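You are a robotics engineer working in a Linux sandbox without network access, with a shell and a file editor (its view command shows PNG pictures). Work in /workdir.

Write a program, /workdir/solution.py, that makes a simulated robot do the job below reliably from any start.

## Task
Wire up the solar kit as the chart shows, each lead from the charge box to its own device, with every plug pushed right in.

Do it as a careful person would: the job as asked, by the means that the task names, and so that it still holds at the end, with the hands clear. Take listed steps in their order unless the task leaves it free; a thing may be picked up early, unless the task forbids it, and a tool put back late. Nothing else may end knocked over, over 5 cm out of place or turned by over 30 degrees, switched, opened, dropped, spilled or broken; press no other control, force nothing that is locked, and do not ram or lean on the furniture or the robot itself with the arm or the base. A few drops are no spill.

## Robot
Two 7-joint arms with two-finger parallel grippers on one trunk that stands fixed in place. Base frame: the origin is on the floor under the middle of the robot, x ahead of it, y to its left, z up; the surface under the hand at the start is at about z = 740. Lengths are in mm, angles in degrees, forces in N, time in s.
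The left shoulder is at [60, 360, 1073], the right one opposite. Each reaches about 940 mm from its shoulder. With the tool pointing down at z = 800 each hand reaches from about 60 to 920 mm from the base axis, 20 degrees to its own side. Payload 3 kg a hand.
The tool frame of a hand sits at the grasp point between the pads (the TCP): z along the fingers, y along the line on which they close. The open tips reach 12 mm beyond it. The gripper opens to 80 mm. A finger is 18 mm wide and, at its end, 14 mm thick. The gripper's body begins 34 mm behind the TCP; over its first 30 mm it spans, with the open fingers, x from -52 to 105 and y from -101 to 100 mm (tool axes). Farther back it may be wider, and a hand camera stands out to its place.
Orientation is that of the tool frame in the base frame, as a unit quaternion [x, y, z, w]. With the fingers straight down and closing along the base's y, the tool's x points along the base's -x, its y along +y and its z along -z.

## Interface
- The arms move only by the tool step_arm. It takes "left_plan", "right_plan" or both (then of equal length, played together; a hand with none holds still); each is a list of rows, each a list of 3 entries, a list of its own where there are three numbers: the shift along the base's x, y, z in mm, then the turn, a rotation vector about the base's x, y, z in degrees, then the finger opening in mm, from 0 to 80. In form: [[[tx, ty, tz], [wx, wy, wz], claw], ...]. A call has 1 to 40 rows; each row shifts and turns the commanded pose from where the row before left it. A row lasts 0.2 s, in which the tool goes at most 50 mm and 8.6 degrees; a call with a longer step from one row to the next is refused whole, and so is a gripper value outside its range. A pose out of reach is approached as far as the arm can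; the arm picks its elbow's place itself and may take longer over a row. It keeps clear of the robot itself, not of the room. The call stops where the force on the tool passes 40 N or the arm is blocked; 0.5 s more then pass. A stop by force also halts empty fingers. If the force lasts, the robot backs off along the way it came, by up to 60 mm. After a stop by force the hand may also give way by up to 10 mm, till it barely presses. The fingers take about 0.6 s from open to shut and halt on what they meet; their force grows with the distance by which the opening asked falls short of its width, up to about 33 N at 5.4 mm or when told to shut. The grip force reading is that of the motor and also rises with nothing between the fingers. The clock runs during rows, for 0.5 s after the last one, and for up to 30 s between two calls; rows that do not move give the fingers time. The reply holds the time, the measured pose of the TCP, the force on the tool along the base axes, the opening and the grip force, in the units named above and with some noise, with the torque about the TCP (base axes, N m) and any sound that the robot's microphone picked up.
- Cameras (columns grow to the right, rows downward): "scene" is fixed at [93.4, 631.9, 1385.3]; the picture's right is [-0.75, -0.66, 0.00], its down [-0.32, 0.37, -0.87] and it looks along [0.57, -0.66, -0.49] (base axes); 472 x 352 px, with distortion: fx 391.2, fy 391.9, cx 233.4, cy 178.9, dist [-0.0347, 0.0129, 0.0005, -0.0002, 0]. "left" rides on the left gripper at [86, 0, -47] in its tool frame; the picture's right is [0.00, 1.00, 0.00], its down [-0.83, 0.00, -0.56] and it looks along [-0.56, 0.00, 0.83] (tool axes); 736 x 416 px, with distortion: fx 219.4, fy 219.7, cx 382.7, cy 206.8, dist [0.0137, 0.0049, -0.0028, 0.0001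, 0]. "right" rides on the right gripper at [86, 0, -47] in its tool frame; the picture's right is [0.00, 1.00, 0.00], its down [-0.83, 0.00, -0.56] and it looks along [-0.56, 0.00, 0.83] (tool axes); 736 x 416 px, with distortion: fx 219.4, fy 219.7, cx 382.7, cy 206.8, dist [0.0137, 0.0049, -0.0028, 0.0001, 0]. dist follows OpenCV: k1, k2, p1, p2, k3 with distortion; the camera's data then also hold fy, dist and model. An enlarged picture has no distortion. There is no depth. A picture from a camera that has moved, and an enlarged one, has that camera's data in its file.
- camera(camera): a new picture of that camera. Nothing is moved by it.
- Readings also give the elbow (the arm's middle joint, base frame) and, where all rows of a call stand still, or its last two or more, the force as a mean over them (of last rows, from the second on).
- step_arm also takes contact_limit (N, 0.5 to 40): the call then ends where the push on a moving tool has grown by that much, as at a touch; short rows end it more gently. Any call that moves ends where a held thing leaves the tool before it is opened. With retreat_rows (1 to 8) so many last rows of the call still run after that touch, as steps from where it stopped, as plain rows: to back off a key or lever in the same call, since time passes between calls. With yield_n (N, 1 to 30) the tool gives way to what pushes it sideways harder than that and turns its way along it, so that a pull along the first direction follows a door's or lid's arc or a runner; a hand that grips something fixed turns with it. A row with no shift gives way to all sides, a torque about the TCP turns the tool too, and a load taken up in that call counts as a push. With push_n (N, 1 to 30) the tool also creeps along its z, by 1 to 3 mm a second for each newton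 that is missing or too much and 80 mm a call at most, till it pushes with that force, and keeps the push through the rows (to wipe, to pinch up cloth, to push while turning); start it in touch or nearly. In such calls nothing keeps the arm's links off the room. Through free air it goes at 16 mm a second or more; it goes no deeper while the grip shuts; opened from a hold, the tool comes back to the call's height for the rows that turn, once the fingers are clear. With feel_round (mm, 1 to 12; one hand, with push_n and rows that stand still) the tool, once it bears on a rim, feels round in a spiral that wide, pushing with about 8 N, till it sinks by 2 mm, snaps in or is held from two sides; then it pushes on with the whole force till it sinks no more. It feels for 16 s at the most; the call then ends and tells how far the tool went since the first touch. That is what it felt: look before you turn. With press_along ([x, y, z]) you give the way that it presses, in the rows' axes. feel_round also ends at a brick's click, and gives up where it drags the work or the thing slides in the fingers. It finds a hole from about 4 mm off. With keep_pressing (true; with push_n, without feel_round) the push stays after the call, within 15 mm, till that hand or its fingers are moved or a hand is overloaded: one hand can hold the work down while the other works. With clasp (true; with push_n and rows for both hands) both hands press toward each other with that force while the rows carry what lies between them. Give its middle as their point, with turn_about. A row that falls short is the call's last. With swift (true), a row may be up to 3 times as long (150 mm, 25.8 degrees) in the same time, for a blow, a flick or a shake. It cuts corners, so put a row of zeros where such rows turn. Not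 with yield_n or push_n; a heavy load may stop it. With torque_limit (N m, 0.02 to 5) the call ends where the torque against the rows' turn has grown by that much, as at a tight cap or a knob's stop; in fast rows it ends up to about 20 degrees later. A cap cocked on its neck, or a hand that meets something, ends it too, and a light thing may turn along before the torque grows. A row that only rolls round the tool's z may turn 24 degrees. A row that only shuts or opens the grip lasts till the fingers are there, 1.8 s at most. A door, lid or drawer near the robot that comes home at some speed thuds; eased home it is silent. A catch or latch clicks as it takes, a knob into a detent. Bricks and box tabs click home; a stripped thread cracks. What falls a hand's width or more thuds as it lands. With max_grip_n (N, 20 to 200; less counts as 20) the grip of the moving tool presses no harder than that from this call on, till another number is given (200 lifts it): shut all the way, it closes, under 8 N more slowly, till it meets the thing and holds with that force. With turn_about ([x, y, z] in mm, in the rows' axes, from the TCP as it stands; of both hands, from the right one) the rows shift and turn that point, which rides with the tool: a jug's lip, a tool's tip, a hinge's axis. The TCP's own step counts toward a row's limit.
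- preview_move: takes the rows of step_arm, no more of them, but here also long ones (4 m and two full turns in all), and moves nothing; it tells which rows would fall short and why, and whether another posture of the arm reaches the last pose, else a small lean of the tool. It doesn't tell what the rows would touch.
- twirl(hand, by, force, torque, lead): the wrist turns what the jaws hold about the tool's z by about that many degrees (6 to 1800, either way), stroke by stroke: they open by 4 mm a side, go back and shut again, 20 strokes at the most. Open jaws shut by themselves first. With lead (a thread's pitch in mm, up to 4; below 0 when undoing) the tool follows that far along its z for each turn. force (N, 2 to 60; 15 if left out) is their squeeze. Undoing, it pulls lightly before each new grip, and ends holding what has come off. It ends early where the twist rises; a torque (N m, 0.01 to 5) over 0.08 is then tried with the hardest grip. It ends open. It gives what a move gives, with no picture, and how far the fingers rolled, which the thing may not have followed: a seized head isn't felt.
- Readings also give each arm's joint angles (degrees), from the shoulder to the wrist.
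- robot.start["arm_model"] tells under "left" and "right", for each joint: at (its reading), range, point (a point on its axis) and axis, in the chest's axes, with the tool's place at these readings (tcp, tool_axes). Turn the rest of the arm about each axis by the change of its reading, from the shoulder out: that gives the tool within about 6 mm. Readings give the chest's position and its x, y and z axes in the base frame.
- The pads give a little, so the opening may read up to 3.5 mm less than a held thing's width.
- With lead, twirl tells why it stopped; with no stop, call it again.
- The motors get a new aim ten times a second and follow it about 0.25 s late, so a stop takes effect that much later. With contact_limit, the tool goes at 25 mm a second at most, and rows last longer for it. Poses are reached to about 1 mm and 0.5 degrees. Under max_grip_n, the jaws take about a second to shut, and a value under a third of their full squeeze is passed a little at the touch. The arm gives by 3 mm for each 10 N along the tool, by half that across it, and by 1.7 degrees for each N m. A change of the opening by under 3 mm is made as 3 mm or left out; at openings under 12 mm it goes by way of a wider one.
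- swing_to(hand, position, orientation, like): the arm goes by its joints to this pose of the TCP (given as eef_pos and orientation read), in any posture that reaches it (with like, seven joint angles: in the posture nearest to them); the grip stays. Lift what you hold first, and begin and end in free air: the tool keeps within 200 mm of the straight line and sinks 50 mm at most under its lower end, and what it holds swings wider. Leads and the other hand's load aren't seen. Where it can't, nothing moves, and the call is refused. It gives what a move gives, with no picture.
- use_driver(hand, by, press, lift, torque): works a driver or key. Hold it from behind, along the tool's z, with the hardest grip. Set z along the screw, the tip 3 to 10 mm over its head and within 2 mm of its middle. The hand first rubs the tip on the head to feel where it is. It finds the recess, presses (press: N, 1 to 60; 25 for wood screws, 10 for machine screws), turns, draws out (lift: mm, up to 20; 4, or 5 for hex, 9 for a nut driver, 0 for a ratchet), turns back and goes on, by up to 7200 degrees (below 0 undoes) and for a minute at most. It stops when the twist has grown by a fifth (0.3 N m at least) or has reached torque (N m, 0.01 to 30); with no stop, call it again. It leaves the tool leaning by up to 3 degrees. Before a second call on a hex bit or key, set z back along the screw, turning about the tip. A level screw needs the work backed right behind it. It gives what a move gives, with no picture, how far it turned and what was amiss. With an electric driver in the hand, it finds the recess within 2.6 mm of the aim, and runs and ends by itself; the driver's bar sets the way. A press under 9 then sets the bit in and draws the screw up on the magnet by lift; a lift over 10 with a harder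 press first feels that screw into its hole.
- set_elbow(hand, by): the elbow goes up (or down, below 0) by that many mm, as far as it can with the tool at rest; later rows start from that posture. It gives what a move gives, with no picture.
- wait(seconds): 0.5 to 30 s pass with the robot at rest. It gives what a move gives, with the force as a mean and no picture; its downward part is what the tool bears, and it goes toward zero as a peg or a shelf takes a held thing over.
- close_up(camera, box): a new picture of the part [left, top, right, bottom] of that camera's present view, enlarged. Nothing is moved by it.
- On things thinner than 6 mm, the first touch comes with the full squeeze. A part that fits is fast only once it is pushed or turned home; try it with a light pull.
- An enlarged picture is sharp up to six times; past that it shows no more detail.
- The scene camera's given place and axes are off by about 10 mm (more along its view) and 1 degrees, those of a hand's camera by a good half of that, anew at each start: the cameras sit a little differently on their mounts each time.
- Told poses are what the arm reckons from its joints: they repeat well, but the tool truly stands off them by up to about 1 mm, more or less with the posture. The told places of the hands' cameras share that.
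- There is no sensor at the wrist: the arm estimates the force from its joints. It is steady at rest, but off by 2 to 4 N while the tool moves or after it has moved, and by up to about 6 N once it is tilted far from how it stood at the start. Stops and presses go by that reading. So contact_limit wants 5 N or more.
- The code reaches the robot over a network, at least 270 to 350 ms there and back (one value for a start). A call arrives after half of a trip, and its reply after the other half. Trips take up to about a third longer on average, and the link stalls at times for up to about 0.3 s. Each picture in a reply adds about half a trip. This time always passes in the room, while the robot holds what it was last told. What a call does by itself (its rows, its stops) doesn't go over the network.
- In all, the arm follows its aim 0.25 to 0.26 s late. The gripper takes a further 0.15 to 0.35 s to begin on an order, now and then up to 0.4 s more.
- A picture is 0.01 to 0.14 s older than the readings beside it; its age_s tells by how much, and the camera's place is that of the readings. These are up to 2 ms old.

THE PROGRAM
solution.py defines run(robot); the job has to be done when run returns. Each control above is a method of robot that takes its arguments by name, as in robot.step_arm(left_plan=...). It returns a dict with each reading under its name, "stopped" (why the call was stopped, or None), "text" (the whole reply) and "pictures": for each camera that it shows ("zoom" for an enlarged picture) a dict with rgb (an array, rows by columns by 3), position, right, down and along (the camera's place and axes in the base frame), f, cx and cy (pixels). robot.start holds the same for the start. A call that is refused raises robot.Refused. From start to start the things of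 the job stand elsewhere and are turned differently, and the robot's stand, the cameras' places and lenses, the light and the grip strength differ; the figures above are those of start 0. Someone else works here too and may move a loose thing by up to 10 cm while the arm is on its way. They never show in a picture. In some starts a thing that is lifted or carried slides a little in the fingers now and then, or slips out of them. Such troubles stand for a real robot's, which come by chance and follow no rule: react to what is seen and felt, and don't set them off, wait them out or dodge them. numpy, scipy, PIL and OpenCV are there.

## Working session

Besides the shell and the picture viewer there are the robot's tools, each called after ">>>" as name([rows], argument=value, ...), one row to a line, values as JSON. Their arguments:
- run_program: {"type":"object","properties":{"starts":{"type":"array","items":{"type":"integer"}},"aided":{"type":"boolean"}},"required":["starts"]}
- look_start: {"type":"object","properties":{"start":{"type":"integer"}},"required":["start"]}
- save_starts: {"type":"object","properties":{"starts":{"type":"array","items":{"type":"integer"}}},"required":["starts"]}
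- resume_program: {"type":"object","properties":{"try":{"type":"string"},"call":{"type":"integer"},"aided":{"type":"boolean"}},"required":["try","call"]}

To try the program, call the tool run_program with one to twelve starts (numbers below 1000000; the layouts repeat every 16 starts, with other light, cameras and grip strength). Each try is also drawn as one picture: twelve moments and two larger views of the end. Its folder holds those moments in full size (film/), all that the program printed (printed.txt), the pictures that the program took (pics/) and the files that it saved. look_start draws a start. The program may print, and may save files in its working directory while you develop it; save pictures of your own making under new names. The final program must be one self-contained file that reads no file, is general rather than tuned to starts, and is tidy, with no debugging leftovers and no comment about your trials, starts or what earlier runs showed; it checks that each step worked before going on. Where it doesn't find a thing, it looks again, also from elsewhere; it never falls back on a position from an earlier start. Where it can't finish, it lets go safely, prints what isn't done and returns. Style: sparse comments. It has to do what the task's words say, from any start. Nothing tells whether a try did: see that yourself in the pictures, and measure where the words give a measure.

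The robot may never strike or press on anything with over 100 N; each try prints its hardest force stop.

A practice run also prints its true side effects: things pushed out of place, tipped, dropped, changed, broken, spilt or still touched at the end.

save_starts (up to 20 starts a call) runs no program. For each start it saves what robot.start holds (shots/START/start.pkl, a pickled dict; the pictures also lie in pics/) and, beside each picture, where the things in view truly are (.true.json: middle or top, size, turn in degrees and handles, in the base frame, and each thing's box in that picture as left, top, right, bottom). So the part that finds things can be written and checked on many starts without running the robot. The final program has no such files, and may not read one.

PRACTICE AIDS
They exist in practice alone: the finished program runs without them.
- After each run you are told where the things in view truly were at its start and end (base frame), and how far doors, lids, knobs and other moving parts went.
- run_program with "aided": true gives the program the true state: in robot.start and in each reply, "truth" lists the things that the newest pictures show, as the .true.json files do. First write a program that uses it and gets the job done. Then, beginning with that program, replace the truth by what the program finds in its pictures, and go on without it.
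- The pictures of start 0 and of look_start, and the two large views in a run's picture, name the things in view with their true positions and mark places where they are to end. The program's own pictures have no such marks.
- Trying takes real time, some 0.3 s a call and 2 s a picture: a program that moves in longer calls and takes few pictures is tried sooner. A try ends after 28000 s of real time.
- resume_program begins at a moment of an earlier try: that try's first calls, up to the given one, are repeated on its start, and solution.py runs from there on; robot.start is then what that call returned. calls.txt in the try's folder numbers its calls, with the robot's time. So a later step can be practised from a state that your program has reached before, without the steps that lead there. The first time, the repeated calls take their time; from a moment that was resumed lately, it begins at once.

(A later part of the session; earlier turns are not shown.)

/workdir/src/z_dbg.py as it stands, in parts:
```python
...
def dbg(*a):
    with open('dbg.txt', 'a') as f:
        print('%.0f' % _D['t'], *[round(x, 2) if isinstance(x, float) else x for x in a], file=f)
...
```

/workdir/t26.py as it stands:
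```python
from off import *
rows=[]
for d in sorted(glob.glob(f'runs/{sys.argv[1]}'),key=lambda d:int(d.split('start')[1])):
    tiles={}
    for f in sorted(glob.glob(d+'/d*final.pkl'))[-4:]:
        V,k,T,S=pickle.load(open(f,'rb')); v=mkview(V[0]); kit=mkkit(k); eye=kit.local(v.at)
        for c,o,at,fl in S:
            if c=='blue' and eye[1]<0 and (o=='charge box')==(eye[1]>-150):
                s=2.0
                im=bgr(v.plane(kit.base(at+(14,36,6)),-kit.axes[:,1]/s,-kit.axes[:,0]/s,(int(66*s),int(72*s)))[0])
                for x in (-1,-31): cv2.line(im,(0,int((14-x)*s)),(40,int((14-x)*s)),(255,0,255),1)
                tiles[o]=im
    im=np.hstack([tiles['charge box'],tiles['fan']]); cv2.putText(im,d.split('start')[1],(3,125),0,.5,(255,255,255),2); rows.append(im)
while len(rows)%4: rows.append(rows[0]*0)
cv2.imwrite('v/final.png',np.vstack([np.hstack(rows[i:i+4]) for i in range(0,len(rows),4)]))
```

>>> run_program(starts=[128,129,130,131,136,137,138,143,146,152,168,140])

```text
start 128: the program ran to its end; ended at 1440 s after 591 calls; force stops 0; side effects: none; picture: runs/032_start128/film.png
truly, at the start (base frame, mm): yellow lead middle [502.0, -186.0, 743.0]; yellow plug middle [529.0, -32.0, 747.0], turned -17.0 degrees; yellow plug middle [561.0, -42.0, 747.0], turned -19.0 degrees; red lead middle [657.0, 281.0, 743.0]; red plug middle [695.0, 131.0, 747.0], turned -164.0 degrees; red plug middle [727.0, 141.0, 747.0], turned -160.0 degrees; white lead middle [715.0, -141.0, 742.0]; white plug middle [695.0, 4.0, 747.0], turned 20.0 degrees; white plug middle [727.0, 16.0, 747.0], turned 20.0 degrees; green lead middle [492.0, 214.0, 743.0]; green plug middle [488.0, 58.0, 747.0], turned -175.0 degrees; green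 plug middle [522.0, 61.0, 747.0], turned -175.0 degrees; black lead middle [686.0, 349.0, 744.0]; black plug middle [614.0, 210.0, 746.0], turned 159.0 degrees; black plug middle [645.0, 200.0, 746.0], turned 162.0 degrees; blue lead middle [507.0, -79.0, 742.0]
truly, at the end (base frame, mm): yellow lead middle [636.0, 308.0, 761.0]; yellow plug middle [755.0, 480.0, 792.0], turned -90.0 degrees; yellow plug middle [755.0, 130.0, 792.0], turned -90.0 degrees; red lead middle [613.0, 275.0, 758.0]; red plug middle [755.0, 170.0, 792.0], turned -90.0 degrees; red plug middle [755.0, 375.0, 792.0], turned -90.0 degrees; white lead middle [615.0, 206.0, 758.0]; white plug middle [755.0, 270.0, 792.0], turned -90.0 degrees; white plug middle [755.0, 90.0, 792.0], turned -90.0 degrees; green lead middle [610.0, -43.0, 758.0]; green plug middle [755.0, -125.0, 792.0], turned -90.0 degrees; green plug middle [755.0, 50.0, 792.0], turned -90.0 degrees; black lead middle [621.0, -145.0, 761.0]; black plug middle [754.0, -30.0, 792.0], turned -90.0 degrees; black plug middle [754.0, -235.0, 792.0], turned 90.0 degrees; blue lead middle [649.0, -170.0, 758.0]
could not plug in the black lead this time: the right hand was held up on its way
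all six leads are plugged in

start 129: the program ran to its end; ended at 1451 s after 572 calls; force stops 0; side effects: none; picture: runs/032_start129/film.png
truly, at the start (base frame, mm): yellow lead middle [589.0, -283.0, 743.0]; yellow plug middle [531.0, -139.0, 747.0], turned 16.0 degrees; yellow plug middle [564.0, -130.0, 747.0], turned 16.0 degrees; red lead middle [705.0, 302.0, 743.0]; red plug middle [705.0, 147.0, 747.0], turned -174.0 degrees; red plug middle [739.0, 151.0, 747.0], turned -173.0 degrees; white lead middle [687.0, -254.0, 744.0]; white plug middle [702.0, -99.0, 747.0], turned -12.0 degrees; white plug middle [736.0, -106.0, 747.0], turned -8.0 degrees; green lead middle [608.0, 166.0, 743.0]; green plug middle [501.0, 51.0, 747.0], turned 146.0 degrees; green plug middle [529.0, 32.0, 747.0], turned 144.0 degrees; black lead middle [572.0, 186.0, 744.0]; black plug middle [634.0, 43.0, 746.0], turned -151.0 degrees; black plug middle [665.0, 63.0, 746.0], turned -158.0 degrees; blue lead middle [714.0, -173.0, 742.0]
truly, at the end (base frame, mm): yellow lead middle [635.0, 257.0, 762.0]; yellow plug middle [754.0, 430.0, 792.0], turned -90.0 degrees; yellow plug middle [755.0, 80.0, 792.0], turned -90.0 degrees; red lead middle [613.0, 225.0, 759.0]; red plug middle [754.0, 120.0, 793.0], turned -90.0 degrees; red plug middle [755.0, 325.0, 792.0], turned -90.0 degrees; white lead middle [611.0, 138.0, 758.0]; white plug middle [754.0, 220.0, 792.0], turned -89.0 degrees; white plug middle [755.0, 40.0, 792.0], turned -90.0 degrees; green lead middle [611.0, -101.0, 758.0]; green plug middle [755.0, -175.0, 792.0], turned -90.0 degrees; green plug middle [755.0, 0.0, 792.0], turned -90.0 degrees; black lead middle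 [640.0, -213.0, 760.0]; black plug middle [754.0, -80.0, 792.0], turned -89.0 degrees; black plug middle [754.0, -285.0, 792.0], turned 90.0 degrees; blue lead middle [644.0, -221.0, 757.0]
all six leads are plugged in

start 130: the program ran to its end; ended at 1277 s after 490 calls; force stops 0; side effects: none; picture: runs/032_start130/film.png
truly, at the start (base frame, mm): yellow lead middle [627.0, -221.0, 745.0]; yellow plug middle [526.0, -100.0, 747.0], turned 30.0 degrees; yellow plug middle [557.0, -85.0, 747.0], turned 28.0 degrees; red lead middle [655.0, 178.0, 743.0]; red plug middle [630.0, 30.0, 747.0], turned -175.0 degrees; red plug middle [665.0, 19.0, 747.0], turned -179.0 degrees; white lead middle [677.0, -185.0, 745.0]; white plug middle [701.0, -32.0, 747.0], turned -15.0 degrees; white plug middle [734.0, -40.0, 747.0], turned -18.0 degrees; green lead middle [545.0, 313.0, 743.0]; green plug middle [514.0, 157.0, 747.0], turned 172.0 degrees; green plug middle [550.0, 162.0, 747.0], turned -179.0 degrees; black lead middle [613.0, 285.0, 742.0]; black plug middle [606.0, 122.0, 746.0], turned -173.0 degrees; black plug middle [656.0, 144.0, 746.0], turned 174.0 degrees; blue lead middle [627.0, -225.0, 744.0]
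truly, at the end (base frame, mm): yellow lead middle [635.0, 256.0, 762.0]; yellow plug middle [755.0, 430.0, 792.0], turned -90.0 degrees; yellow plug middle [755.0, 80.0, 792.0], turned -90.0 degrees; red lead middle [613.0, 219.0, 759.0]; red plug middle [755.0, 120.0, 792.0], turned -90.0 degrees; red plug middle [755.0, 325.0, 792.0], turned -90.0 degrees; white lead middle [619.0, 119.0, 767.0]; white plug middle [754.0, 40.0, 792.0], turned -32.0 degrees; white plug middle [755.0, 220.0, 792.0], turned -90.0 degrees; green lead middle [610.0, -101.0, 759.0]; green plug middle [755.0, -175.0, 792.0], turned -90.0 degrees; green plug middle [755.0, 0.0, 792.0], turned -90.0 degrees; black lead middle [613.0, -191.0, 758.0]; black plug middle [754.0, -285.0, 792.0], turned -89.0 degrees; black plug middle [754.0, -80.0, 792.0], turned -90.0 degrees; blue lead middle [641.0, -222.0, 758.0]
all six leads are plugged in

start 131: the program ran to its end; ended at 1231 s after 478 calls; force stops 0; side effects: none; picture: runs/032_start131/film.png
truly, at the start (base frame, mm): yellow lead middle [385.0, -255.0, 743.0]; yellow plug middle [447.0, -112.0, 747.0], turned -30.0 degrees; yellow plug middle [476.0, -129.0, 747.0], turned -30.0 degrees; red lead middle [653.0, 233.0, 742.0]; red plug middle [649.0, 82.0, 747.0], turned 173.0 degrees; red plug middle [682.0, 78.0, 747.0], turned 173.0 degrees; white lead middle [681.0, -181.0, 742.0]; white plug middle [648.0, -33.0, 747.0], turned 13.0 degrees; white plug middle [681.0, -25.0, 747.0], turned 13.0 degrees; green lead middle [505.0, 109.0, 743.0]; green plug middle [465.0, -42.0, 747.0], turned 172.0 degrees; green plug middle [499.0, -47.0, 747.0], turned 172.0 degrees; black lead middle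 [573.0, 270.0, 742.0]; black plug middle [541.0, 117.0, 746.0], turned 175.0 degrees; black plug middle [575.0, 114.0, 746.0], turned 175.0 degrees; blue lead middle [616.0, -279.0, 742.0]
truly, at the end (base frame, mm): yellow lead middle [586.0, 207.0, 760.0]; yellow plug middle [705.0, 30.0, 792.0], turned -90.0 degrees; red lead middle [563.0, 165.0, 759.0]; red plug middle [705.0, 70.0, 792.0], turned -90.0 degrees; red plug middle [705.0, 275.0, 792.0], turned -90.0 degrees; white lead middle [563.0, 99.0, 758.0]; white plug middle [704.0, 170.0, 791.0], turned -90.0 degrees; white plug middle [705.0, -10.0, 792.0], turned -90.0 degrees; green lead middle [560.0, -150.0, 759.0]; green plug middle [705.0, -225.0, 792.0], turned -90.0 degrees; green plug middle [705.0, -50.0, 792.0], turned -90.0 degrees; black lead middle [564.0, -240.0, 755.0]; black plug middle [704.0, -335.0, 792.0], turned -90.0 degrees; black plug middle [704.0, -130.0, 791.0], turned -90.0 degrees; blue lead middle [588.0, -272.0, 762.0]; blue plug middle [704.0, -90.0, 792.0], turned -90.0 degrees
all six leads are plugged in

start 136: the program ran to its end; ended at 1227 s after 481 calls; force stops 0; side effects: none; picture: runs/032_start136/film.png
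truly, at the start (base frame, mm): yellow lead middle [571.0, -316.0, 743.0]; yellow plug middle [495.0, -180.0, 747.0], turned 23.0 degrees; yellow plug middle [526.0, -167.0, 747.0], turned 23.0 degrees; red lead middle [623.0, 208.0, 744.0]; red plug middle [640.0, 52.0, 748.0], turned -171.0 degrees; red plug middle [669.0, 61.0, 747.0], turned -168.0 degrees; white lead middle [673.0, -329.0, 743.0]; white plug middle [630.0, -182.0, 747.0], turned 14.0 degrees; white plug middle [663.0, -174.0, 747.0], turned 14.0 degrees; green lead middle [542.0, 68.0, 744.0]; green plug middle [435.0, -46.0, 747.0], turned 143.0 degrees; green plug middle [463.0, -66.0, 747.0], turned 143.0 degrees; black lead middle [640.0, 135.0, 743.0]; black plug middle [625.0, -20.0, 746.0], turned -180.0 degrees; black plug middle [659.0, -19.0, 746.0], turned -179.0 degrees; blue lead middle [638.0, -240.0, 742.0]
truly, at the end (base frame, mm): yellow lead middle [586.0, 207.0, 760.0]; yellow plug middle [704.0, 380.0, 792.0], turned -90.0 degrees; yellow plug middle [705.0, 30.0, 792.0], turned -90.0 degrees; red lead middle [569.0, 187.0, 773.0]; red plug middle [704.0, 70.0, 793.0], turned 90.0 degrees; red plug middle [705.0, 275.0, 792.0], turned 90.0 degrees; white lead middle [561.0, 95.0, 758.0]; white plug middle [705.0, 170.0, 792.0], turned -90.0 degrees; white plug middle [705.0, -10.0, 792.0], turned -90.0 degrees; green lead middle [579.0, -165.0, 761.0]; green plug middle [705.0, -50.0, 792.0], turned -90.0 degrees; green plug middle [704.0, -225.0, 792.0], turned -90.0 degrees; black lead middle [563.0, -231.0, 761.0]; black plug middle [704.0, -130.0, 791.0], turned 90.0 degrees; black plug middle [704.0, -335.0, 791.0], turned 89.0 degrees; blue lead middle [593.0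, -272.0, 757.0]
all six leads are plugged in

start 137: the program ran to its end; ended at 1438 s after 583 calls; force stops 1, the hardest at 40 N; side effects: none; picture: runs/032_start137/film.png
truly, at the start (base frame, mm): yellow lead middle [415.0, -226.0, 743.0]; yellow plug middle [455.0, -75.0, 747.0], turned -21.0 degrees; yellow plug middle [487.0, -88.0, 747.0], turned -21.0 degrees; red lead middle [652.0, 234.0, 743.0]; red plug middle [633.0, 80.0, 747.0], turned 179.0 degrees; red plug middle [667.0, 79.0, 747.0], turned 179.0 degrees; white lead middle [681.0, -272.0, 743.0]; white plug middle [647.0, -120.0, 747.0], turned 7.0 degrees; white plug middle [680.0, -116.0, 747.0], turned 7.0 degrees; green lead middle [450.0, 197.0, 743.0]; green plug middle [449.0, 40.0, 747.0], turned -174.0 degrees; green plug middle [483.0, 46.0, 747.0], turned -173.0 degrees; black lead middle [516.0, 209.0, 743.0]; black plug middle [560.0, 60.0, 746.0], turned -157.0 degrees; black plug middle [591.0, 73.0, 746.0], turned -156.0 degrees; blue lead middle [531.0, -160.0, 742.0]
truly, at the end (base frame, mm): yellow lead middle [586.0, 258.0, 761.0]; yellow plug middle [704.0, 430.0, 793.0], turned -90.0 degrees; yellow plug middle [705.0, 80.0, 792.0], turned -90.0 degrees; red lead middle [563.0, 225.0, 758.0]; red plug middle [705.0, 120.0, 792.0], turned -90.0 degrees; red plug middle [705.0, 325.0, 792.0], turned -90.0 degrees; white lead middle [562.0, 140.0, 758.0]; white plug middle [705.0, 220.0, 791.0], turned -90.0 degrees; white plug middle [705.0, 40.0, 792.0], turned -90.0 degrees; green lead middle [560.0, -97.0, 760.0]; green plug middle [704.0, -175.0, 792.0], turned -90.0 degrees; green plug middle [705.0, 0.0, 792.0], turned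 -90.0 degrees; black lead middle [560.0, -183.0, 765.0]; black plug middle [704.0, -80.0, 791.0], turned 90.0 degrees; black plug middle [704.0, -285.0, 792.0], turned 90.0 degrees; blue lead middle [590.0, -222.0, 759.0]
could not plug in the black lead this time: the black plug is not in the fingers as it should be
could not plug in the green lead this time: the right hand was held up on its way
all six leads are plugged in

start 138: the program ran to its end; ended at 1239 s after 476 calls; force stops 0; side effects: none; picture: runs/032_start138/film.png
truly, at the start (base frame, mm): yellow lead middle [556.0, -222.0, 743.0]; yellow plug middle [479.0, -86.0, 747.0], turned 23.0 degrees; yellow plug middle [511.0, -73.0, 747.0], turned 23.0 degrees; red lead middle [663.0, 280.0, 742.0]; red plug middle [654.0, 132.0, 747.0], turned 166.0 degrees; red plug middle [687.0, 124.0, 747.0], turned 166.0 degrees; white lead middle [665.0, -219.0, 743.0]; white plug middle [638.0, -66.0, 747.0], turned 3.0 degrees; white plug middle [672.0, -64.0, 747.0], turned 3.0 degrees; green lead middle [430.0, 190.0, 743.0]; green plug middle [458.0, 37.0, 747.0], turned -164.0 degrees; green plug middle [490.0, 46.0, 747.0], turned -164.0 degrees; black lead middle [560.0, 311.0, 742.0]; black plug middle [569.0, 156.0, 746.0], turned -170.0 degrees; black plug middle [603.0, 161.0, 746.0], turned -170.0 degrees; blue lead middle [597.0, -98.0, 742.0]
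truly, at the end (base frame, mm): yellow lead middle [586.0, 308.0, 760.0]; yellow plug middle [705.0, 480.0, 792.0], turned -90.0 degrees; yellow plug middle [705.0, 130.0, 792.0], turned -90.0 degrees; red lead middle [564.0, 260.0, 757.0]; red plug middle [703.0, 170.0, 792.0], turned -90.0 degrees; red plug middle [705.0, 375.0, 792.0], turned -90.0 degrees; white lead middle [561.0, 189.0, 758.0]; white plug middle [703.0, 270.0, 792.0], turned -90.0 degrees; white plug middle [705.0, 90.0, 792.0], turned -90.0 degrees; green lead middle [560.0, -48.0, 759.0]; green plug middle [704.0, -125.0, 793.0], turned -90.0 degrees; green plug middle [705.0, 50.0, 792.0], turned -90.0 degrees; black lead middle [564.0, -140.0, 755.0]; black plug middle [704.0, -235.0, 792.0], turned -90.0 degrees; black plug middle [704.0, -30.0, 791.0], turned -89.0 degrees; blue lead middle [600.0, -173.0, 762.0]
all six leads are plugged in

start 143: the program ran to its end; ended at 1266 s after 507 calls; force stops 0; side effects: none; picture: runs/032_start143/film.png
truly, at the start (base frame, mm): yellow lead middle [600.0, -296.0, 743.0]; yellow plug middle [505.0, -173.0, 747.0], turned 31.0 degrees; yellow plug middle [534.0, -155.0, 747.0], turned 31.0 degrees; red lead middle [705.0, 229.0, 743.0]; red plug middle [704.0, 74.0, 747.0], turned -174.0 degrees; red plug middle [737.0, 77.0, 747.0], turned -174.0 degrees; white lead middle [698.0, -199.0, 742.0]; white plug middle [673.0, -49.0, 747.0], turned 1.0 degrees; white plug middle [707.0, -49.0, 747.0], turned 1.0 degrees; green lead middle [514.0, 208.0, 743.0]; green plug middle [545.0, 56.0, 747.0], turned -162.0 degrees; green plug middle [577.0, 66.0, 747.0], turned -162.0 degrees; black lead middle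 [652.0, 4.0, 745.0]; black plug middle [682.0, -120.0, 746.0], turned 158.0 degrees; black plug middle [713.0, -133.0, 746.0], turned 158.0 degrees; blue lead middle [507.0, -184.0, 744.0]
truly, at the end (base frame, mm): yellow lead middle [636.0, 158.0, 761.0]; yellow plug middle [755.0, 330.0, 792.0], turned -90.0 degrees; yellow plug middle [755.0, -20.0, 792.0], turned -90.0 degrees; red lead middle [613.0, 123.0, 759.0]; red plug middle [755.0, 20.0, 792.0], turned -90.0 degrees; red plug middle [755.0, 225.0, 792.0], turned -90.0 degrees; white lead middle [618.0, 23.0, 755.0]; white plug middle [755.0, -60.0, 792.0], turned -157.0 degrees; white plug middle [754.0, 120.0, 791.0], turned 6.0 degrees; green lead middle [610.0, -200.0, 759.0]; green plug middle [755.0, -275.0, 792.0], turned -90.0 degrees; green plug middle [755.0, -100.0, 792.0], turned -90.0 degrees; black lead middle [641.0, -339.0, 759.0]; black plug middle [754.0, -385.0, 791.0], turned -91.0 degrees; black plug middle [754.0, -180.0, 791.0], turned -90.0 degrees; blue lead middle [637.0, -323.0, 761.0]
could not lay aside the black lead this time: the fingers did not get the black plug as they should
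all six leads are plugged in

start 146: the program ran to its end; ended at 1284 s after 501 calls; force stops 0; side effects: none; picture: runs/032_start146/film.png
truly, at the start (base frame, mm): yellow lead middle [627.0, -221.0, 745.0]; yellow plug middle [526.0, -100.0, 747.0], turned 30.0 degrees; yellow plug middle [557.0, -85.0, 747.0], turned 28.0 degrees; red lead middle [655.0, 178.0, 743.0]; red plug middle [630.0, 30.0, 747.0], turned -175.0 degrees; red plug middle [665.0, 19.0, 747.0], turned -179.0 degrees; white lead middle [677.0, -185.0, 745.0]; white plug middle [701.0, -32.0, 747.0], turned -15.0 degrees; white plug middle [734.0, -40.0, 747.0], turned -18.0 degrees; green lead middle [545.0, 313.0, 743.0]; green plug middle [514.0, 157.0, 747.0], turned 172.0 degrees; green plug middle [550.0, 162.0, 747.0], turned -179.0 degrees; black lead middle [613.0, 285.0, 742.0]; black plug middle [606.0, 122.0, 746.0], turned -173.0 degrees; black plug middle [656.0, 144.0, 746.0], turned 174.0 degrees; blue lead middle [627.0, -225.0, 744.0]
truly, at the end (base frame, mm): yellow lead middle [635.0, 256.0, 761.0]; yellow plug middle [755.0, 430.0, 792.0], turned -90.0 degrees; yellow plug middle [755.0, 80.0, 792.0], turned -90.0 degrees; red lead middle [612.0, 219.0, 758.0]; red plug middle [755.0, 120.0, 792.0], turned -90.0 degrees; red plug middle [755.0, 325.0, 792.0], turned -90.0 degrees; white lead middle [620.0, 116.0, 767.0]; white plug middle [755.0, 40.0, 792.0], turned -38.0 degrees; white plug middle [755.0, 220.0, 792.0], turned -90.0 degrees; green lead middle [610.0, -100.0, 759.0]; green plug middle [755.0, -175.0, 792.0], turned -90.0 degrees; green plug middle [755.0, 0.0, 792.0], turned -90.0 degrees; black lead middle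 [612.0, -190.0, 758.0]; black plug middle [754.0, -285.0, 792.0], turned -90.0 degrees; black plug middle [754.0, -80.0, 792.0], turned -90.0 degrees; blue lead middle [641.0, -223.0, 758.0]
all six leads are plugged in

start 152: the program ran to its end; ended at 1708 s after 665 calls; force stops 0; side effects: none; picture: runs/032_start152/film.png
truly, at the start (base frame, mm): yellow lead middle [571.0, -316.0, 743.0]; yellow plug middle [495.0, -180.0, 747.0], turned 23.0 degrees; yellow plug middle [526.0, -167.0, 747.0], turned 23.0 degrees; red lead middle [623.0, 208.0, 744.0]; red plug middle [640.0, 52.0, 748.0], turned -171.0 degrees; red plug middle [669.0, 61.0, 747.0], turned -168.0 degrees; white lead middle [673.0, -329.0, 743.0]; white plug middle [630.0, -182.0, 747.0], turned 14.0 degrees; white plug middle [663.0, -174.0, 747.0], turned 14.0 degrees; green lead middle [542.0, 68.0, 744.0]; green plug middle [435.0, -46.0, 747.0], turned 143.0 degrees; green plug middle [463.0, -66.0, 747.0], turned 143.0 degrees; black lead middle [640.0, 135.0, 743.0]; black plug middle [625.0, -20.0, 746.0], turned -180.0 degrees; black plug middle [659.0, -19.0, 746.0], turned -179.0 degrees; blue lead middle [638.0, -240.0, 742.0]
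truly, at the end (base frame, mm): yellow lead middle [585.0, 205.0, 765.0]; yellow plug middle [704.0, 380.0, 792.0], turned -90.0 degrees; yellow plug middle [705.0, 30.0, 792.0], turned -90.0 degrees; red lead middle [576.0, 162.0, 779.0]; red plug middle [705.0, 70.0, 792.0], turned -90.0 degrees; red plug middle [704.0, 275.0, 792.0], turned -163.0 degrees; white lead middle [565.0, 91.0, 776.0]; white plug middle [704.0, 170.0, 793.0], turned -7.0 degrees; white plug middle [705.0, -10.0, 792.0], turned 90.0 degrees; green lead middle [579.0, -166.0, 758.0]; green plug middle [704.0, -50.0, 791.0], turned -90.0 degrees; green plug middle [704.0, -225.0, 792.0], turned -90.0 degrees; black lead middle [613.0, -282.0, 763.0]; black plug middle [704.0, -335.0, 791.0], turned 90.0 degrees; black plug middle [704.0, -130.0, 792.0], turned 91.0 degrees; blue lead middle [590.0, -273.0, 759.0]
could not plug in the black lead this time: the black plug is not in the fingers as it should be
all six leads are plugged in

start 168: the program ran to its end; ended at 1277 s after 482 calls; force stops 0; side effects: none; picture: runs/032_start168/film.png
truly, at the start (base frame, mm): yellow lead middle [571.0, -316.0, 743.0]; yellow plug middle [495.0, -180.0, 747.0], turned 23.0 degrees; yellow plug middle [526.0, -167.0, 747.0], turned 23.0 degrees; red lead middle [623.0, 208.0, 744.0]; red plug middle [640.0, 52.0, 748.0], turned -171.0 degrees; red plug middle [669.0, 61.0, 747.0], turned -168.0 degrees; white lead middle [673.0, -329.0, 743.0]; white plug middle [630.0, -182.0, 747.0], turned 14.0 degrees; white plug middle [663.0, -174.0, 747.0], turned 14.0 degrees; green lead middle [542.0, 68.0, 744.0]; green plug middle [435.0, -46.0, 747.0], turned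 143.0 degrees; green plug middle [463.0, -66.0, 747.0], turned 143.0 degrees; black lead middle [640.0, 135.0, 743.0]; black plug middle [625.0, -20.0, 746.0], turned -180.0 degrees; black plug middle [659.0, -19.0, 746.0], turned -179.0 degrees; blue lead middle [638.0, -240.0, 742.0]
truly, at the end (base frame, mm): yellow lead middle [586.0, 208.0, 760.0]; yellow plug middle [705.0, 380.0, 792.0], turned -90.0 degrees; yellow plug middle [705.0, 30.0, 792.0], turned -90.0 degrees; red lead middle [570.0, 189.0, 772.0]; red plug middle [705.0, 70.0, 793.0], turned 90.0 degrees; red plug middle [705.0, 275.0, 792.0], turned 90.0 degrees; white lead middle [563.0, 97.0, 757.0]; white plug middle [704.0, 170.0, 791.0], turned -90.0 degrees; white plug middle [704.0, -10.0, 792.0], turned -90.0 degrees; green lead middle [579.0, -165.0, 760.0]; green plug middle [705.0, -50.0, 792.0], turned -90.0 degrees; green plug middle [705.0, -225.0, 792.0], turned -90.0 degrees; black lead middle [564.0, -225.0, 761.0]; black plug middle [704.0, -130.0, 792.0], turned 90.0 degrees; black plug middle [704.0, -335.0, 791.0], turned 89.0 degrees; blue lead middle [591.0, -273.0, 759.0]
all six leads are plugged in

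start 140: the program ran to its end; ended at 1360 s after 522 calls; force stops 1, the hardest at 40 N; side effects: none; picture: runs/032_start140/film.png
truly, at the start (base frame, mm): yellow lead middle [590.0, -316.0, 745.0]; yellow plug middle [496.0, -193.0, 747.0], turned 24.0 degrees; yellow plug middle [526.0, -174.0, 747.0], turned 32.0 degrees; red lead middle [699.0, 203.0, 742.0]; red plug middle [679.0, 53.0, 747.0], turned 167.0 degrees; red plug middle [713.0, 45.0, 747.0], turned 167.0 degrees; white lead middle [653.0, -300.0, 743.0]; white plug middle [694.0, -150.0, 747.0], turned -22.0 degrees; white plug middle [726.0, -162.0, 747.0], turned -22.0 degrees; green lead middle [509.0, 69.0, 743.0]; green plug middle [506.0, -87.0, 747.0], turned -175.0 degrees; green plug middle [540.0, -84.0, 747.0], turned -175.0 degrees; black lead middle [635.0, 130.0, 742.0]; black plug middle [644.0, -19.0, 746.0], turned 176.0 degrees; black plug middle [678.0, -21.0, 746.0], turned 176.0 degrees; blue lead middle [541.0, -238.0, 742.0]
truly, at the end (base frame, mm): yellow lead middle [636.0, 153.0, 762.0]; yellow plug middle [755.0, 330.0, 792.0], turned -90.0 degrees; yellow plug middle [755.0, -20.0, 792.0], turned -90.0 degrees; red lead middle [615.0, 112.0, 757.0]; red plug middle [755.0, 20.0, 792.0], turned -90.0 degrees; red plug middle [755.0, 225.0, 792.0], turned -90.0 degrees; white lead middle [618.0, 43.0, 766.0]; white plug middle [755.0, -60.0, 792.0], turned 8.0 degrees; white plug middle [755.0, 120.0, 792.0], turned 30.0 degrees; green lead middle [610.0, -199.0, 760.0]; green plug middle [754.0, -275.0, 792.0], turned -90.0 degrees; green plug middle [755.0, -100.0, 792.0], turned -90.0 degrees; black lead middle [616.0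, -306.0, 757.0]; black plug middle [754.0, -385.0, 792.0], turned -90.0 degrees; black plug middle [754.0, -180.0, 792.0], turned -90.0 degrees; blue lead middle [642.0, -322.0, 757.0]
all six leads are plugged in
```

```bash
cd /workdir; python3 brief.py '032*' s; python3 t26.py '032*'
```

```text
032_start128 Ogre Oblu Oyel #4 L bla l(-146,165|-111)b28 c8 >-181,108,0 Obla #6 D red r(-57,50|0) c12 Ored #8 D whi l(-55,-80|0) c13 Owhi @-189,540 Pwhi Pwhi Pred Pred @-248,-64 Pbla @-370,0 @-185,300 @-185,-300 @-370,280 @-370,-280 @-185,540 @-185,-540 @-370,540 @-370,-540 @-338,540 Pyel #34 L yel l(-396,116|-112)b28 c4 >-292,75,-105 Pyel Pblu Pblu #41 P gre r(-343,-627|-74) c0 lan lean0 OK0 Pgre #49 P bla r(-279,-545|-116) c1 rad THUD@1369 !!1369s the right hand was held up on its way Pbla  

032_start129 Oyel Ogre #3 L bla r(-199,-9|2)b-28 c7 >-205,60,15 Obla #5 D red r(-49,116|0) c8 Ored #7 L blu l(-105,-15|279)b-28 c10 >-145,-36,90 Oblu Owhi @-189,540 Pwhi Pwhi Pblu Pblu Pred Pred #23 L bla r(-340,-111|85)b45 c10 >-291,-60,75 Pbla @-370,0 @-185,300 @-185,-300 @-308,-540 #30 L bla r(-273,-437|61)b115 c11 >-192,-515,-105 #31 P bla r(-237,-447|151) c2 rad REGRIP edge TIPTOUCH [-0.9 2.6 -0.4] OK0 Pgre Pgre Pyel Pyel  

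032_start130 Oyel Ogre Obla Ored #5 L blu l(-169,-52|257)b-28 c9 >-217,-72,90 Oblu Owhi @-190,540 Pwhi Pwhi #13 L blu r(-242,-594|-92)b28 c6 >-193,-623,-75 Pblu #16 L blu r(-305,-108|101)b28 c5 >-268,-85,90 Pblu Pred Pred #23 P bla r(-268,-615|-74) c1 rad lean0 lean4 lean4 no OK4 Pbla #27 P gre r(-342,-627|-75) c0 lan lean0 OK0 Pgre Pyel Pyel  

032_start131 Oyel Ogre Oblu Obla #5 D red r(-55,128|0) c8 Ored #7 D whi l(-54,-18|0) c8 Owhi @-190,540 #10 P whi l(-192,625|78) c4 lam lean0 OK0 Pwhi #14 P red l(-289,605|73) c1 bat lean0 OK0 Pred Pbla #20 P bla r(-249,-84|87) c1 cha lean0 OK0 Pblu Pblu Pgre #28 L gre r(-403,-72|92)b-8 c4 >-400,-39,120 Pgre #31 P yel l(-341,628|75) c2 pan lean0 OK0 #33 P yel l(-399,98|-112) c0 cha lean0 OK0  

032_start136 Oyel Ogre Ored Obla Oblu Owhi @-190,540 Pwhi Pwhi Pblu Pblu Pbla #18 P bla r(-307,-79|132) c0 cha REGRIP edge TIPTOUCH [0.1 0.8 0.7] OK0 Pred Pred Pgre #30 L gre r(-433,-134|113)b28 c5 >-400,-55,120 Pgre #33 P yel l(-340,626|75) c2 pan lean0 OK0 Pyel  

032_start137 Oyel Ogre Obla Oblu #5 D red r(-73,68|0) c7 Ored #7 D whi l(-57,-156|0) c7 Owhi @-190,540 Pwhi Pwhi Pred Pred Pblu Pblu #22 P bla r(-341,-78|70) c0 cha REGRIP edge TIPTOUCH [ 0.9 -0.7 0.2] !!886s the black plug is not in the fingers a #27 P bla r(-207,-61|62) c2 cha lean0 OK0 @-370,0 @-185,300 @-185,-300 @-370,280 @-370,-280 @-329,-519 #35 P bla r(-323,-520|-109) c6 rad lean0 lean4 lean4 no OK4 #37 P gre r(-310,-565|-94) c0 lan FORCE40@1138s OK0 #39 P gre r(-428,-88|103) c2 cha !!1206s the right hand was held up on its way THUD@1210 #40 L gre r(-279,-19|68)b-28 c6 >-318,-26,90 Pgre Pyel Pyel  

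032_start138 Oyel Ogre Oblu Obla #5 D whi r(-67,-151|0) c8 Owhi #7 D red l(-48,78|0) c8 Ored @-190,540 #10 P red l(-214,606|70) c3 bat lean0 OK0 Pred Pwhi Pwhi Pbla #20 P bla r(-253,-85|73) c1 cha lean0 OK0 Pblu Pblu Pgre Pgre Pyel #32 L yel l(-393,114|-112)b28 c4 >-316,86,-120 #33 P yel l(-314,92|-117) c0 cha lean0 OK0  

032_start140 Oyel Ogre Owhi Obla #5 D red r(-73,148|0) c9 Ored Oblu STRAY yellow white Oyel @-265,540 Owhi FORCE40@584s @-190,-540 Pblu Pblu Pred Pred Pbla Pbla #25 P whi l(-275,585|117) c1 lam no OK4 Pwhi Pgre #31 L gre r(-408,-54|79)b-28 c6 >-376,-40,105 Pgre Pyel Pyel  

032_start143 Oyel Ogre Oblu #4 D red r(-52,169|0) c11 Ored #6 L bla r(-99,-68|68)b-28 c11 !!362s the fingers did not get the black plug #7 L whi r(-109,-74|79)b105 c14 >-145,0,15 Owhi #9 D bla r(-67,-54|0) c9 Obla @-189,-540 Pbla #14 P bla r(-275,-113|47) c1 cha lean0 OK0 #16 P whi l(-224,610|67) c4 lam lean0 OK0 Pwhi #20 P red l(-276,609|79) c1 bat lean0 OK0 Pred Pblu Pblu #28 P gre r(-342,-627|-73) c0 lan lean0 OK0 #30 L gre r(-411,-70|93)b-8 c4 >-400,-37,120 Pgre Pyel Pyel  

032_start146 Oyel Ogre Obla Ored #5 L blu l(-169,-52|258)b-28 c9 >-217,-72,90 Oblu Owhi @-190,540 Pwhi #11 L whi l(-239,77|-130)b28 c6 >-229,10,-120 Pwhi #14 L blu r(-240,-593|-90)b28 c6 >-193,-623,-75 Pblu #17 L blu r(-305,-108|100)b28 c5 >-268,-84,90 Pblu Pred Pred Pbla Pbla #28 P gre r(-342,-627|-73) c0 lan lean0 OK0 Pgre #32 P yel l(-342,626|73) c2 pan lean0 OK0 Pyel  

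032_start152 Oyel Ogre Ored Oblu Owhi @-370,0 @-185,300 #8 L bla l(-248,383|-106)b0 c5 >-217,276,0 @-219,419 Obla STRAY red @-295,358 @-332,150 Ored @-190,-540 #16 P bla r(-193,-612|-82) c3 rad lean0 lean4 lean4 no lean0 lean4 lean4 no lean0 lean4 lean4 no REGRIP again TIPTOUCH [-13.1 1.7 1.2] THUD@820 !!836s the black plug is not in the fingers a #20 L bla r(-242,-51|105)b0 c5 >-253,-25,75 #21 P bla r(-255,-33|93) c1 cha REGRIP edge TIPTOUCH [2.1 1.2 0.8] OK0 Pbla #29 P whi l(-278,414|61) c1 lam no OK4 Pwhi #33 P blu r(-271,-596|-70) c1 fan lean0 lean4 lean4 no OK4 Pblu #37 P red l(-323,585|60) c4 bat no lean0 OK4 Pred Pgre #43 L gre r(-423,-54|91)b-28 c6 >-400,-28,120 Pgre Pyel #48 P yel l(-403,96|-115) c0 cha lean0 OK0  

032_start168 Oyel Ogre Ored Obla Oblu Owhi @-190,540 Pwhi Pwhi Pblu Pblu #16 P bla r(-283,-603|-78) c1 rad lean0 OK0 #18 P bla r(-321,-81|129) c0 cha REGRIP edge TIPTOUCH [-0.3 0.7 -0.2] lean0 lean4 lean4 no OK4 Pred Pred Pgre #28 L gre r(-462,-72|109)b-28 c6 >-400,-34,120 Pgre #31 P yel l(-342,626|75) c1 pan lean0 OK0 Pyel  
```

View /workdir/v/final.png

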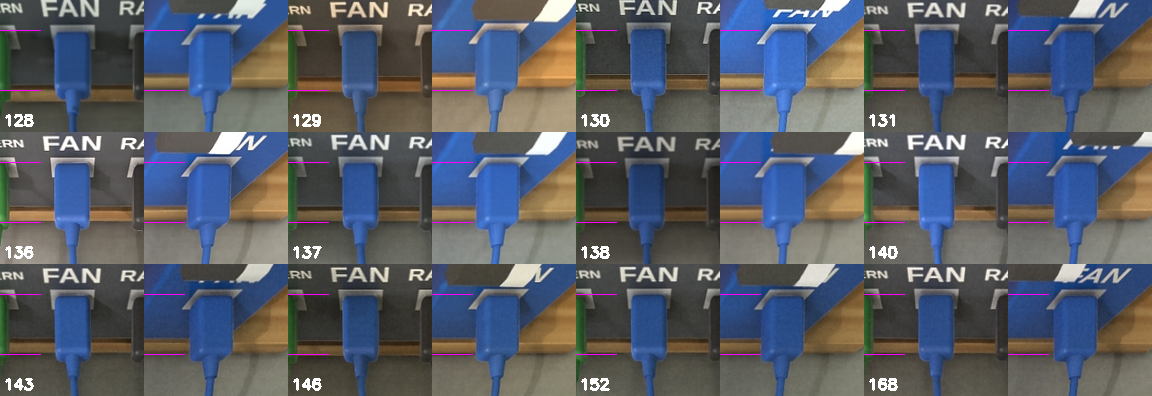

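```bash
cd /workdir && cat > lg.sh <<'E'
awk -v a=$2 -v b=$3 '$1>=a && $1<=b' runs/$1/dbg.txt | sed "${4:-s/ q \[[^]]*\]//}"'; s/  */ /g' | cut -c1-200; echo
E
chmod +x lg.sh; grep -E "MOVE plug|seated" runs/032_start138/dbg.txt | head -8 | cut -c1-120; for t in $(grep -E " seated" runs/032_start138/dbg.txt | sed -n '2p;3p' | cut -d' ' -f1); do ./lg.sh 032_start138 $((t-9)) $t; done; ./lg.sh 030_start90 604 614
```

```text
526 MOVE plug in red left [-214.3  606.4   16. ] yaw 70 tilt 28 open 23 behind 8 cost 2.8 battery
564 seated 0 [ 9.5 -0.   0.1]
575 MOVE plug in red left [-246.1   70.5   19.2] yaw -98 tilt 17 open 27 behind 8 cost 1.5 charge box
612 seated 0 [ 8.8  0.  -0.1]
624 MOVE plug in white left [-266.8  623.4   18.2] yaw 76 tilt 21 open 27 behind 8 cost 2.7 lamp
672 seated 0 [ 7.9 -0.3  0.3]
682 MOVE plug in white left [-328.    92.6   16. ] yaw -81 tilt 28 open 23 behind 8 cost 0.0 charge box
727 seated 0 [ 7.9 -0.1  0.2]
605 mv l [-38.3 100.8 60.1] y-0 t27.9 w 13.5 F [-3 -1 -1] 
607 mv l [-31.5 100.4 60. ] y-0 t28.0 w 13.5 F [-1 -1 -2] stopped in row 8 (left hand): TOUCH
607 depth 3.45
610 mv l [-26.1 99.9 60. ] y-0 t27.7 w 13.5 F [-18 1 3] heard: snap
612 mv l [-26.1 100. 60. ] y-0 t27.7 w 26.4 F [-2 -2 -1] 
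612 seated 0 [ 8.8 0. -0.1]

663 mv l [-52.6 200.2 60.8] y-0 t28.1 w 13.5 F [-2 -2 0] 
666 mv l [-38.3 200.6 60.2] y0 t28.0 w 13.5 F [-2 -1 -1] 
667 mv l [-34. 200. 60.5] y0 t28.0 w 13.5 F [-2 -1 -1] stopped in row 5 (left hand): TOUCH
667 depth 0.32
670 mv l [-26.4 200. 60.6] y0 t27.9 w 13.5 F [-18 0 5] heard: snap
672 mv l [-26.4 199.9 60.6] y0 t28.0 w 26.4 F [-3 0 0] 
672 seated 0 [ 7.9 -0.3 0.3]

605 mv l [-32.7 410.4 60.5] y-0 t28.2 w 13.2 F [ 0 -1 -2] stopped in row 5 (left hand): TOUCH
605 depth 0.26
605 true plug-socket [-24.2 0.2 0.6] in hand [ 8.5 0. -9.4] yaw 0.0 tilt 92
607 mv l [-27.7 410.4 60.8] y-0 t27.8 w 13.2 F [-18 -2 2] 
612 mv l [-25.4 410.4 61.4] y-0 t27.5 w 13.2 F [-31 -1 6] heard: snap
612 NOTE lean0
612 true plug-socket [-17.2 0.2 1.6] in hand [ 8.2 0. -9.3] yaw 0.0 tilt 91
614 mv l [-25.4 410.4 61.4] y-0 t27.5 w 22.2 F [-2 0 0] 
614 seated 0 [7.6 0.2 1.4]
614 true plug-socket [-17.2 0.2 1.6] in hand [ 8.2 0. -9.3] yaw 0.0 tilt 91
```

```bash
cd /workdir && ./lg.sh 032_start128 1358 1385; ./lg.sh 032_start137 850 880; ./lg.sh 032_start137 1130 1142;  ./lg.sh 032_start137 1192 1214; ./lg.sh 032_start140 572 588; ./lg.sh 032_start152 808 830
```

```text
1358 mv r [-279.2 -544.8 18.1] y-116 t28.6 w 17.2 F [1 0 1] 
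1362 mv r [-272.7 -531.2 100.1] y-116 t28.6 w 17.2 F [ 0 0 -1] 
1369 mv r [-202.8 -407.2 106.8] y-53 t22.7 w 0.0 F [ 1 -1 2] heard: thud stopped in row 12 (right hand): the held thing left the tool
1369 TROUBLE the right hand was held up on its way
1370 mv r [-207.4 -400.9 169.8] y-53 t22.7 w 0.0 F [1 0 0] 
1373 mv r [-139.5 -516. 248.2] y-0 t-22.6 w 79.9 F [ 1 -1 0] 
1376 mv r [-219.2 -271.4 254.8] y-0 t-8.9 w 79.9 F [0 0 1] 
1379 mv r [-322.5 -440.4 260.6] y0 t1.1 w 79.9 F [1 0 1] 
1380 mv r [-322.5 -440.2 260.2] y0 t1.1 w 79.9 F [0 1 0] right hand out of reach, approached as far as the arm can: row 1
1380 SCENE 50 at -202,-407 found 1 of 1 cpu 90 bla(-192 -463 5|-78)
1380 MOVE plug in black right [-194.1 -452.5 16.1] yaw -78 tilt 31 open 27 behind 11 cost 2.6 radio

850 mv l [-219.7 -75.7 172.4] y-1 t0.3 w 40.0 F [ 0 2 -1] 
852 mv l [-219.6 -75.9 172.9] y-0 t0.1 w 10.9 F [0 0 1] 
854 mv r [-220.4 -117.3 159.9] y90 t58.2 w 50.2 F [-2 -3 -3] 
858 mv l [-219.6 -76.2 172.3] y-90 t59.3 w 10.9 F [0 0 0] 
859 mv r [-219.4 -112.8 161.1] y90 t59.3 w 50.2 F [-2 -4 -3] 
862 mv r [-219.4 -112.8 161.1] y90 t59.3 w 17.4 F [-2 -4 -3] 
864 mv l [-219.6 -76.3 172.4] y-90 t59.2 w 39.9 F [0 0 0] 
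867 mv l [-219.6 -76. 172.7] y0 t-0.2 w 39.9 F [0 2 0] 
870 mv l [-219.6 -75.8 172.3] y0 t-0.1 w 3.4 F [1 2 0] 
871 mv r [-219.4 -113.1 161.4] y90 t59.4 w 50.4 F [-2 -4 -3] stopped in row 1 (left hand): the held thing left the tool
872 mv l [-219.8 -76.4 171.5] y0 t-0.1 w 0.0 F [1 2 0] 
874 mv r [-219.7 -112.1 161.7] y90 t58.9 w 50.4 F [-2 -4 -2] 
877 mv r [-219.7 -112.1 161.7] y90 t58.9 w 0.0 F [-2 -4 -2] 
879 mv l [-219.8 -76.4 171.6] y0 t-0.1 w 40.0 F [1 2 0] 

1130 mv r [-311. -564.8 116.6] y-94 t17.7 w 22.9 F [ 1 -1 1] 
1135 mv r [-309.2 -565.2 39.7] y-94 t28.3 w 22.9 F [1 0 1] 
1138 mv r [-311.2 -564.2 16.8] y-95 t27.8 w 22.9 F [ 2 0 -1] stopped in row 8 (right hand): the force on the tool passed its limit at 40 N (the readings are from after the stop)
1139 mv r [-311.2 -564.3 16.6] y-95 t27.8 w 13.3 F [ 1 0 -1] 

1192 mv r [-427.9 -88.8 16.9] y103 t28.0 w 22.6 F [-2 -4 -1] stopped in row 8 (right hand): TOUCH
1194 mv r [-428.4 -88.1 16.9] y103 t28.0 w 13.3 F [-1 -5 0] 
1198 mv r [-424.7 -103.1 99.8] y103 t28.3 w 13.3 F [-1 -2 -1] 
1206 mv r [-291. -65.4 105.3] y54 t23.6 w 13.3 F [ 0 -2 0] right hand out of reach, approached as far as the arm can: row 11 (row 11: joint 1, 6 at its end (1 is at the shoulder); short by 8.0 mm and 
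1206 TROUBLE the right hand was held up on its way
1207 mv r [-291.1 -65.5 105.3] y54 t23.6 w 13.3 F [ 0 -2 0] 
1208 mv r [-291.1 -66.4 96.3] y54 t23.6 w 13.3 F [ 0 -2 1] right hand out of reach, approached as far as the arm can: row 3 (row 3: joint 1, 6 at its end (1 is at the shoulder); short by 6.0 mm and 0.
1210 mv r [-291.1 -66.4 96.3] y54 t23.6 w 23.4 F [ 0 -2 1] heard: thud
1212 mv r [-295.9 -74.2 169.5] y54 t23.6 w 23.4 F [-1 -2 -1] 
1213 mv r [-301.4 -185.5 203.6] y42 t13.6 w 23.4 F [ 1 -2 0] right hand out of reach, approached as far as the arm can: row 4 (row 4: joint 5, 6 at its end (1 is at the shoulder); short by 30.0 mm and

572 mv l [-329.7 566.4 188.8] y-0 t1.5 w 79.4 F [ 1 -2 1] 
572 SCENE 11 at -265,540 found 3 of 12 cpu 46 red(-210 619 7|74) yel(-342 613 9|76) whi(-287 612 8|74)
572 MOVE lay out white left [-287.4 612. 15. ] yaw 74 tilt 0 open 24 behind 0 cost 0.7 
578 mv l [-287.6 612.4 114.2] y74 t-0.1 w 24.1 F [ 0 -2 0] 
580 mv l [-287.8 611.4 39.3] y74 t0.3 w 24.1 F [ 0 -1 2] 
583 mv l [-287.1 612.3 14.9] y74 t-0.1 w 24.1 F [ 0 -1 2] 
584 mv l [-287.2 612.2 15. ] y74 t-0.2 w 12.9 F [ 0 -1 1] stopped in row 1 (left hand): the force on the tool passed its limit at 40 N (the readings are from after the stop)
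586 mv l [-288. 611.7 61.9] y74 t0.3 w 12.9 F [1 0 0] 
587 mv l [-286.6 612.6 62. ] y74 t-0.1 w 12.9 F [ 0 -1 0] 

811 mv l [-219.8 -85.4 168.6] y-0 t-0.0 w 0.0 F [1 2 4] stopped in row 28 (left hand): TOUCH
811 NOTE TIPTOUCH [-13.1 1.7 1.2]
813 mv l [-220. -79.4 170.4] y-0 t0.1 w 0.0 F [ 2 -1 2] 
814 mv l [-220.2 -79.6 170.4] y-0 t-0.0 w 39.9 F [ 2 -1 2] 
816 mv l [-220.7 -88.9 164.7] y-0 t-0.0 w 39.9 F [2 0 2] 
819 mv l [-220.4 -92.2 172.2] y-1 t0.2 w 4.2 F [-1 -5 19] 
820 mv r [-217.9 -119.2 151.4] y90 t60.6 w 50.0 F [1 1 0] heard: thud stopped in row 1 (left hand): the held thing left the tool
822 mv l [-220.3 -89.2 165.3] y-1 t0.3 w 0.0 F [1 0 4] 
824 mv r [-219.9 -126.9 152.5] y90 t61.7 w 50.0 F [ 1 1 -1] 
826 mv r [-219.9 -126.9 152.5] y90 t61.7 w 0.0 F [ 1 1 -1] 
828 mv l [-220.2 -89.2 165.3] y-1 t0.3 w 39.9 F [1 0 4] 
```

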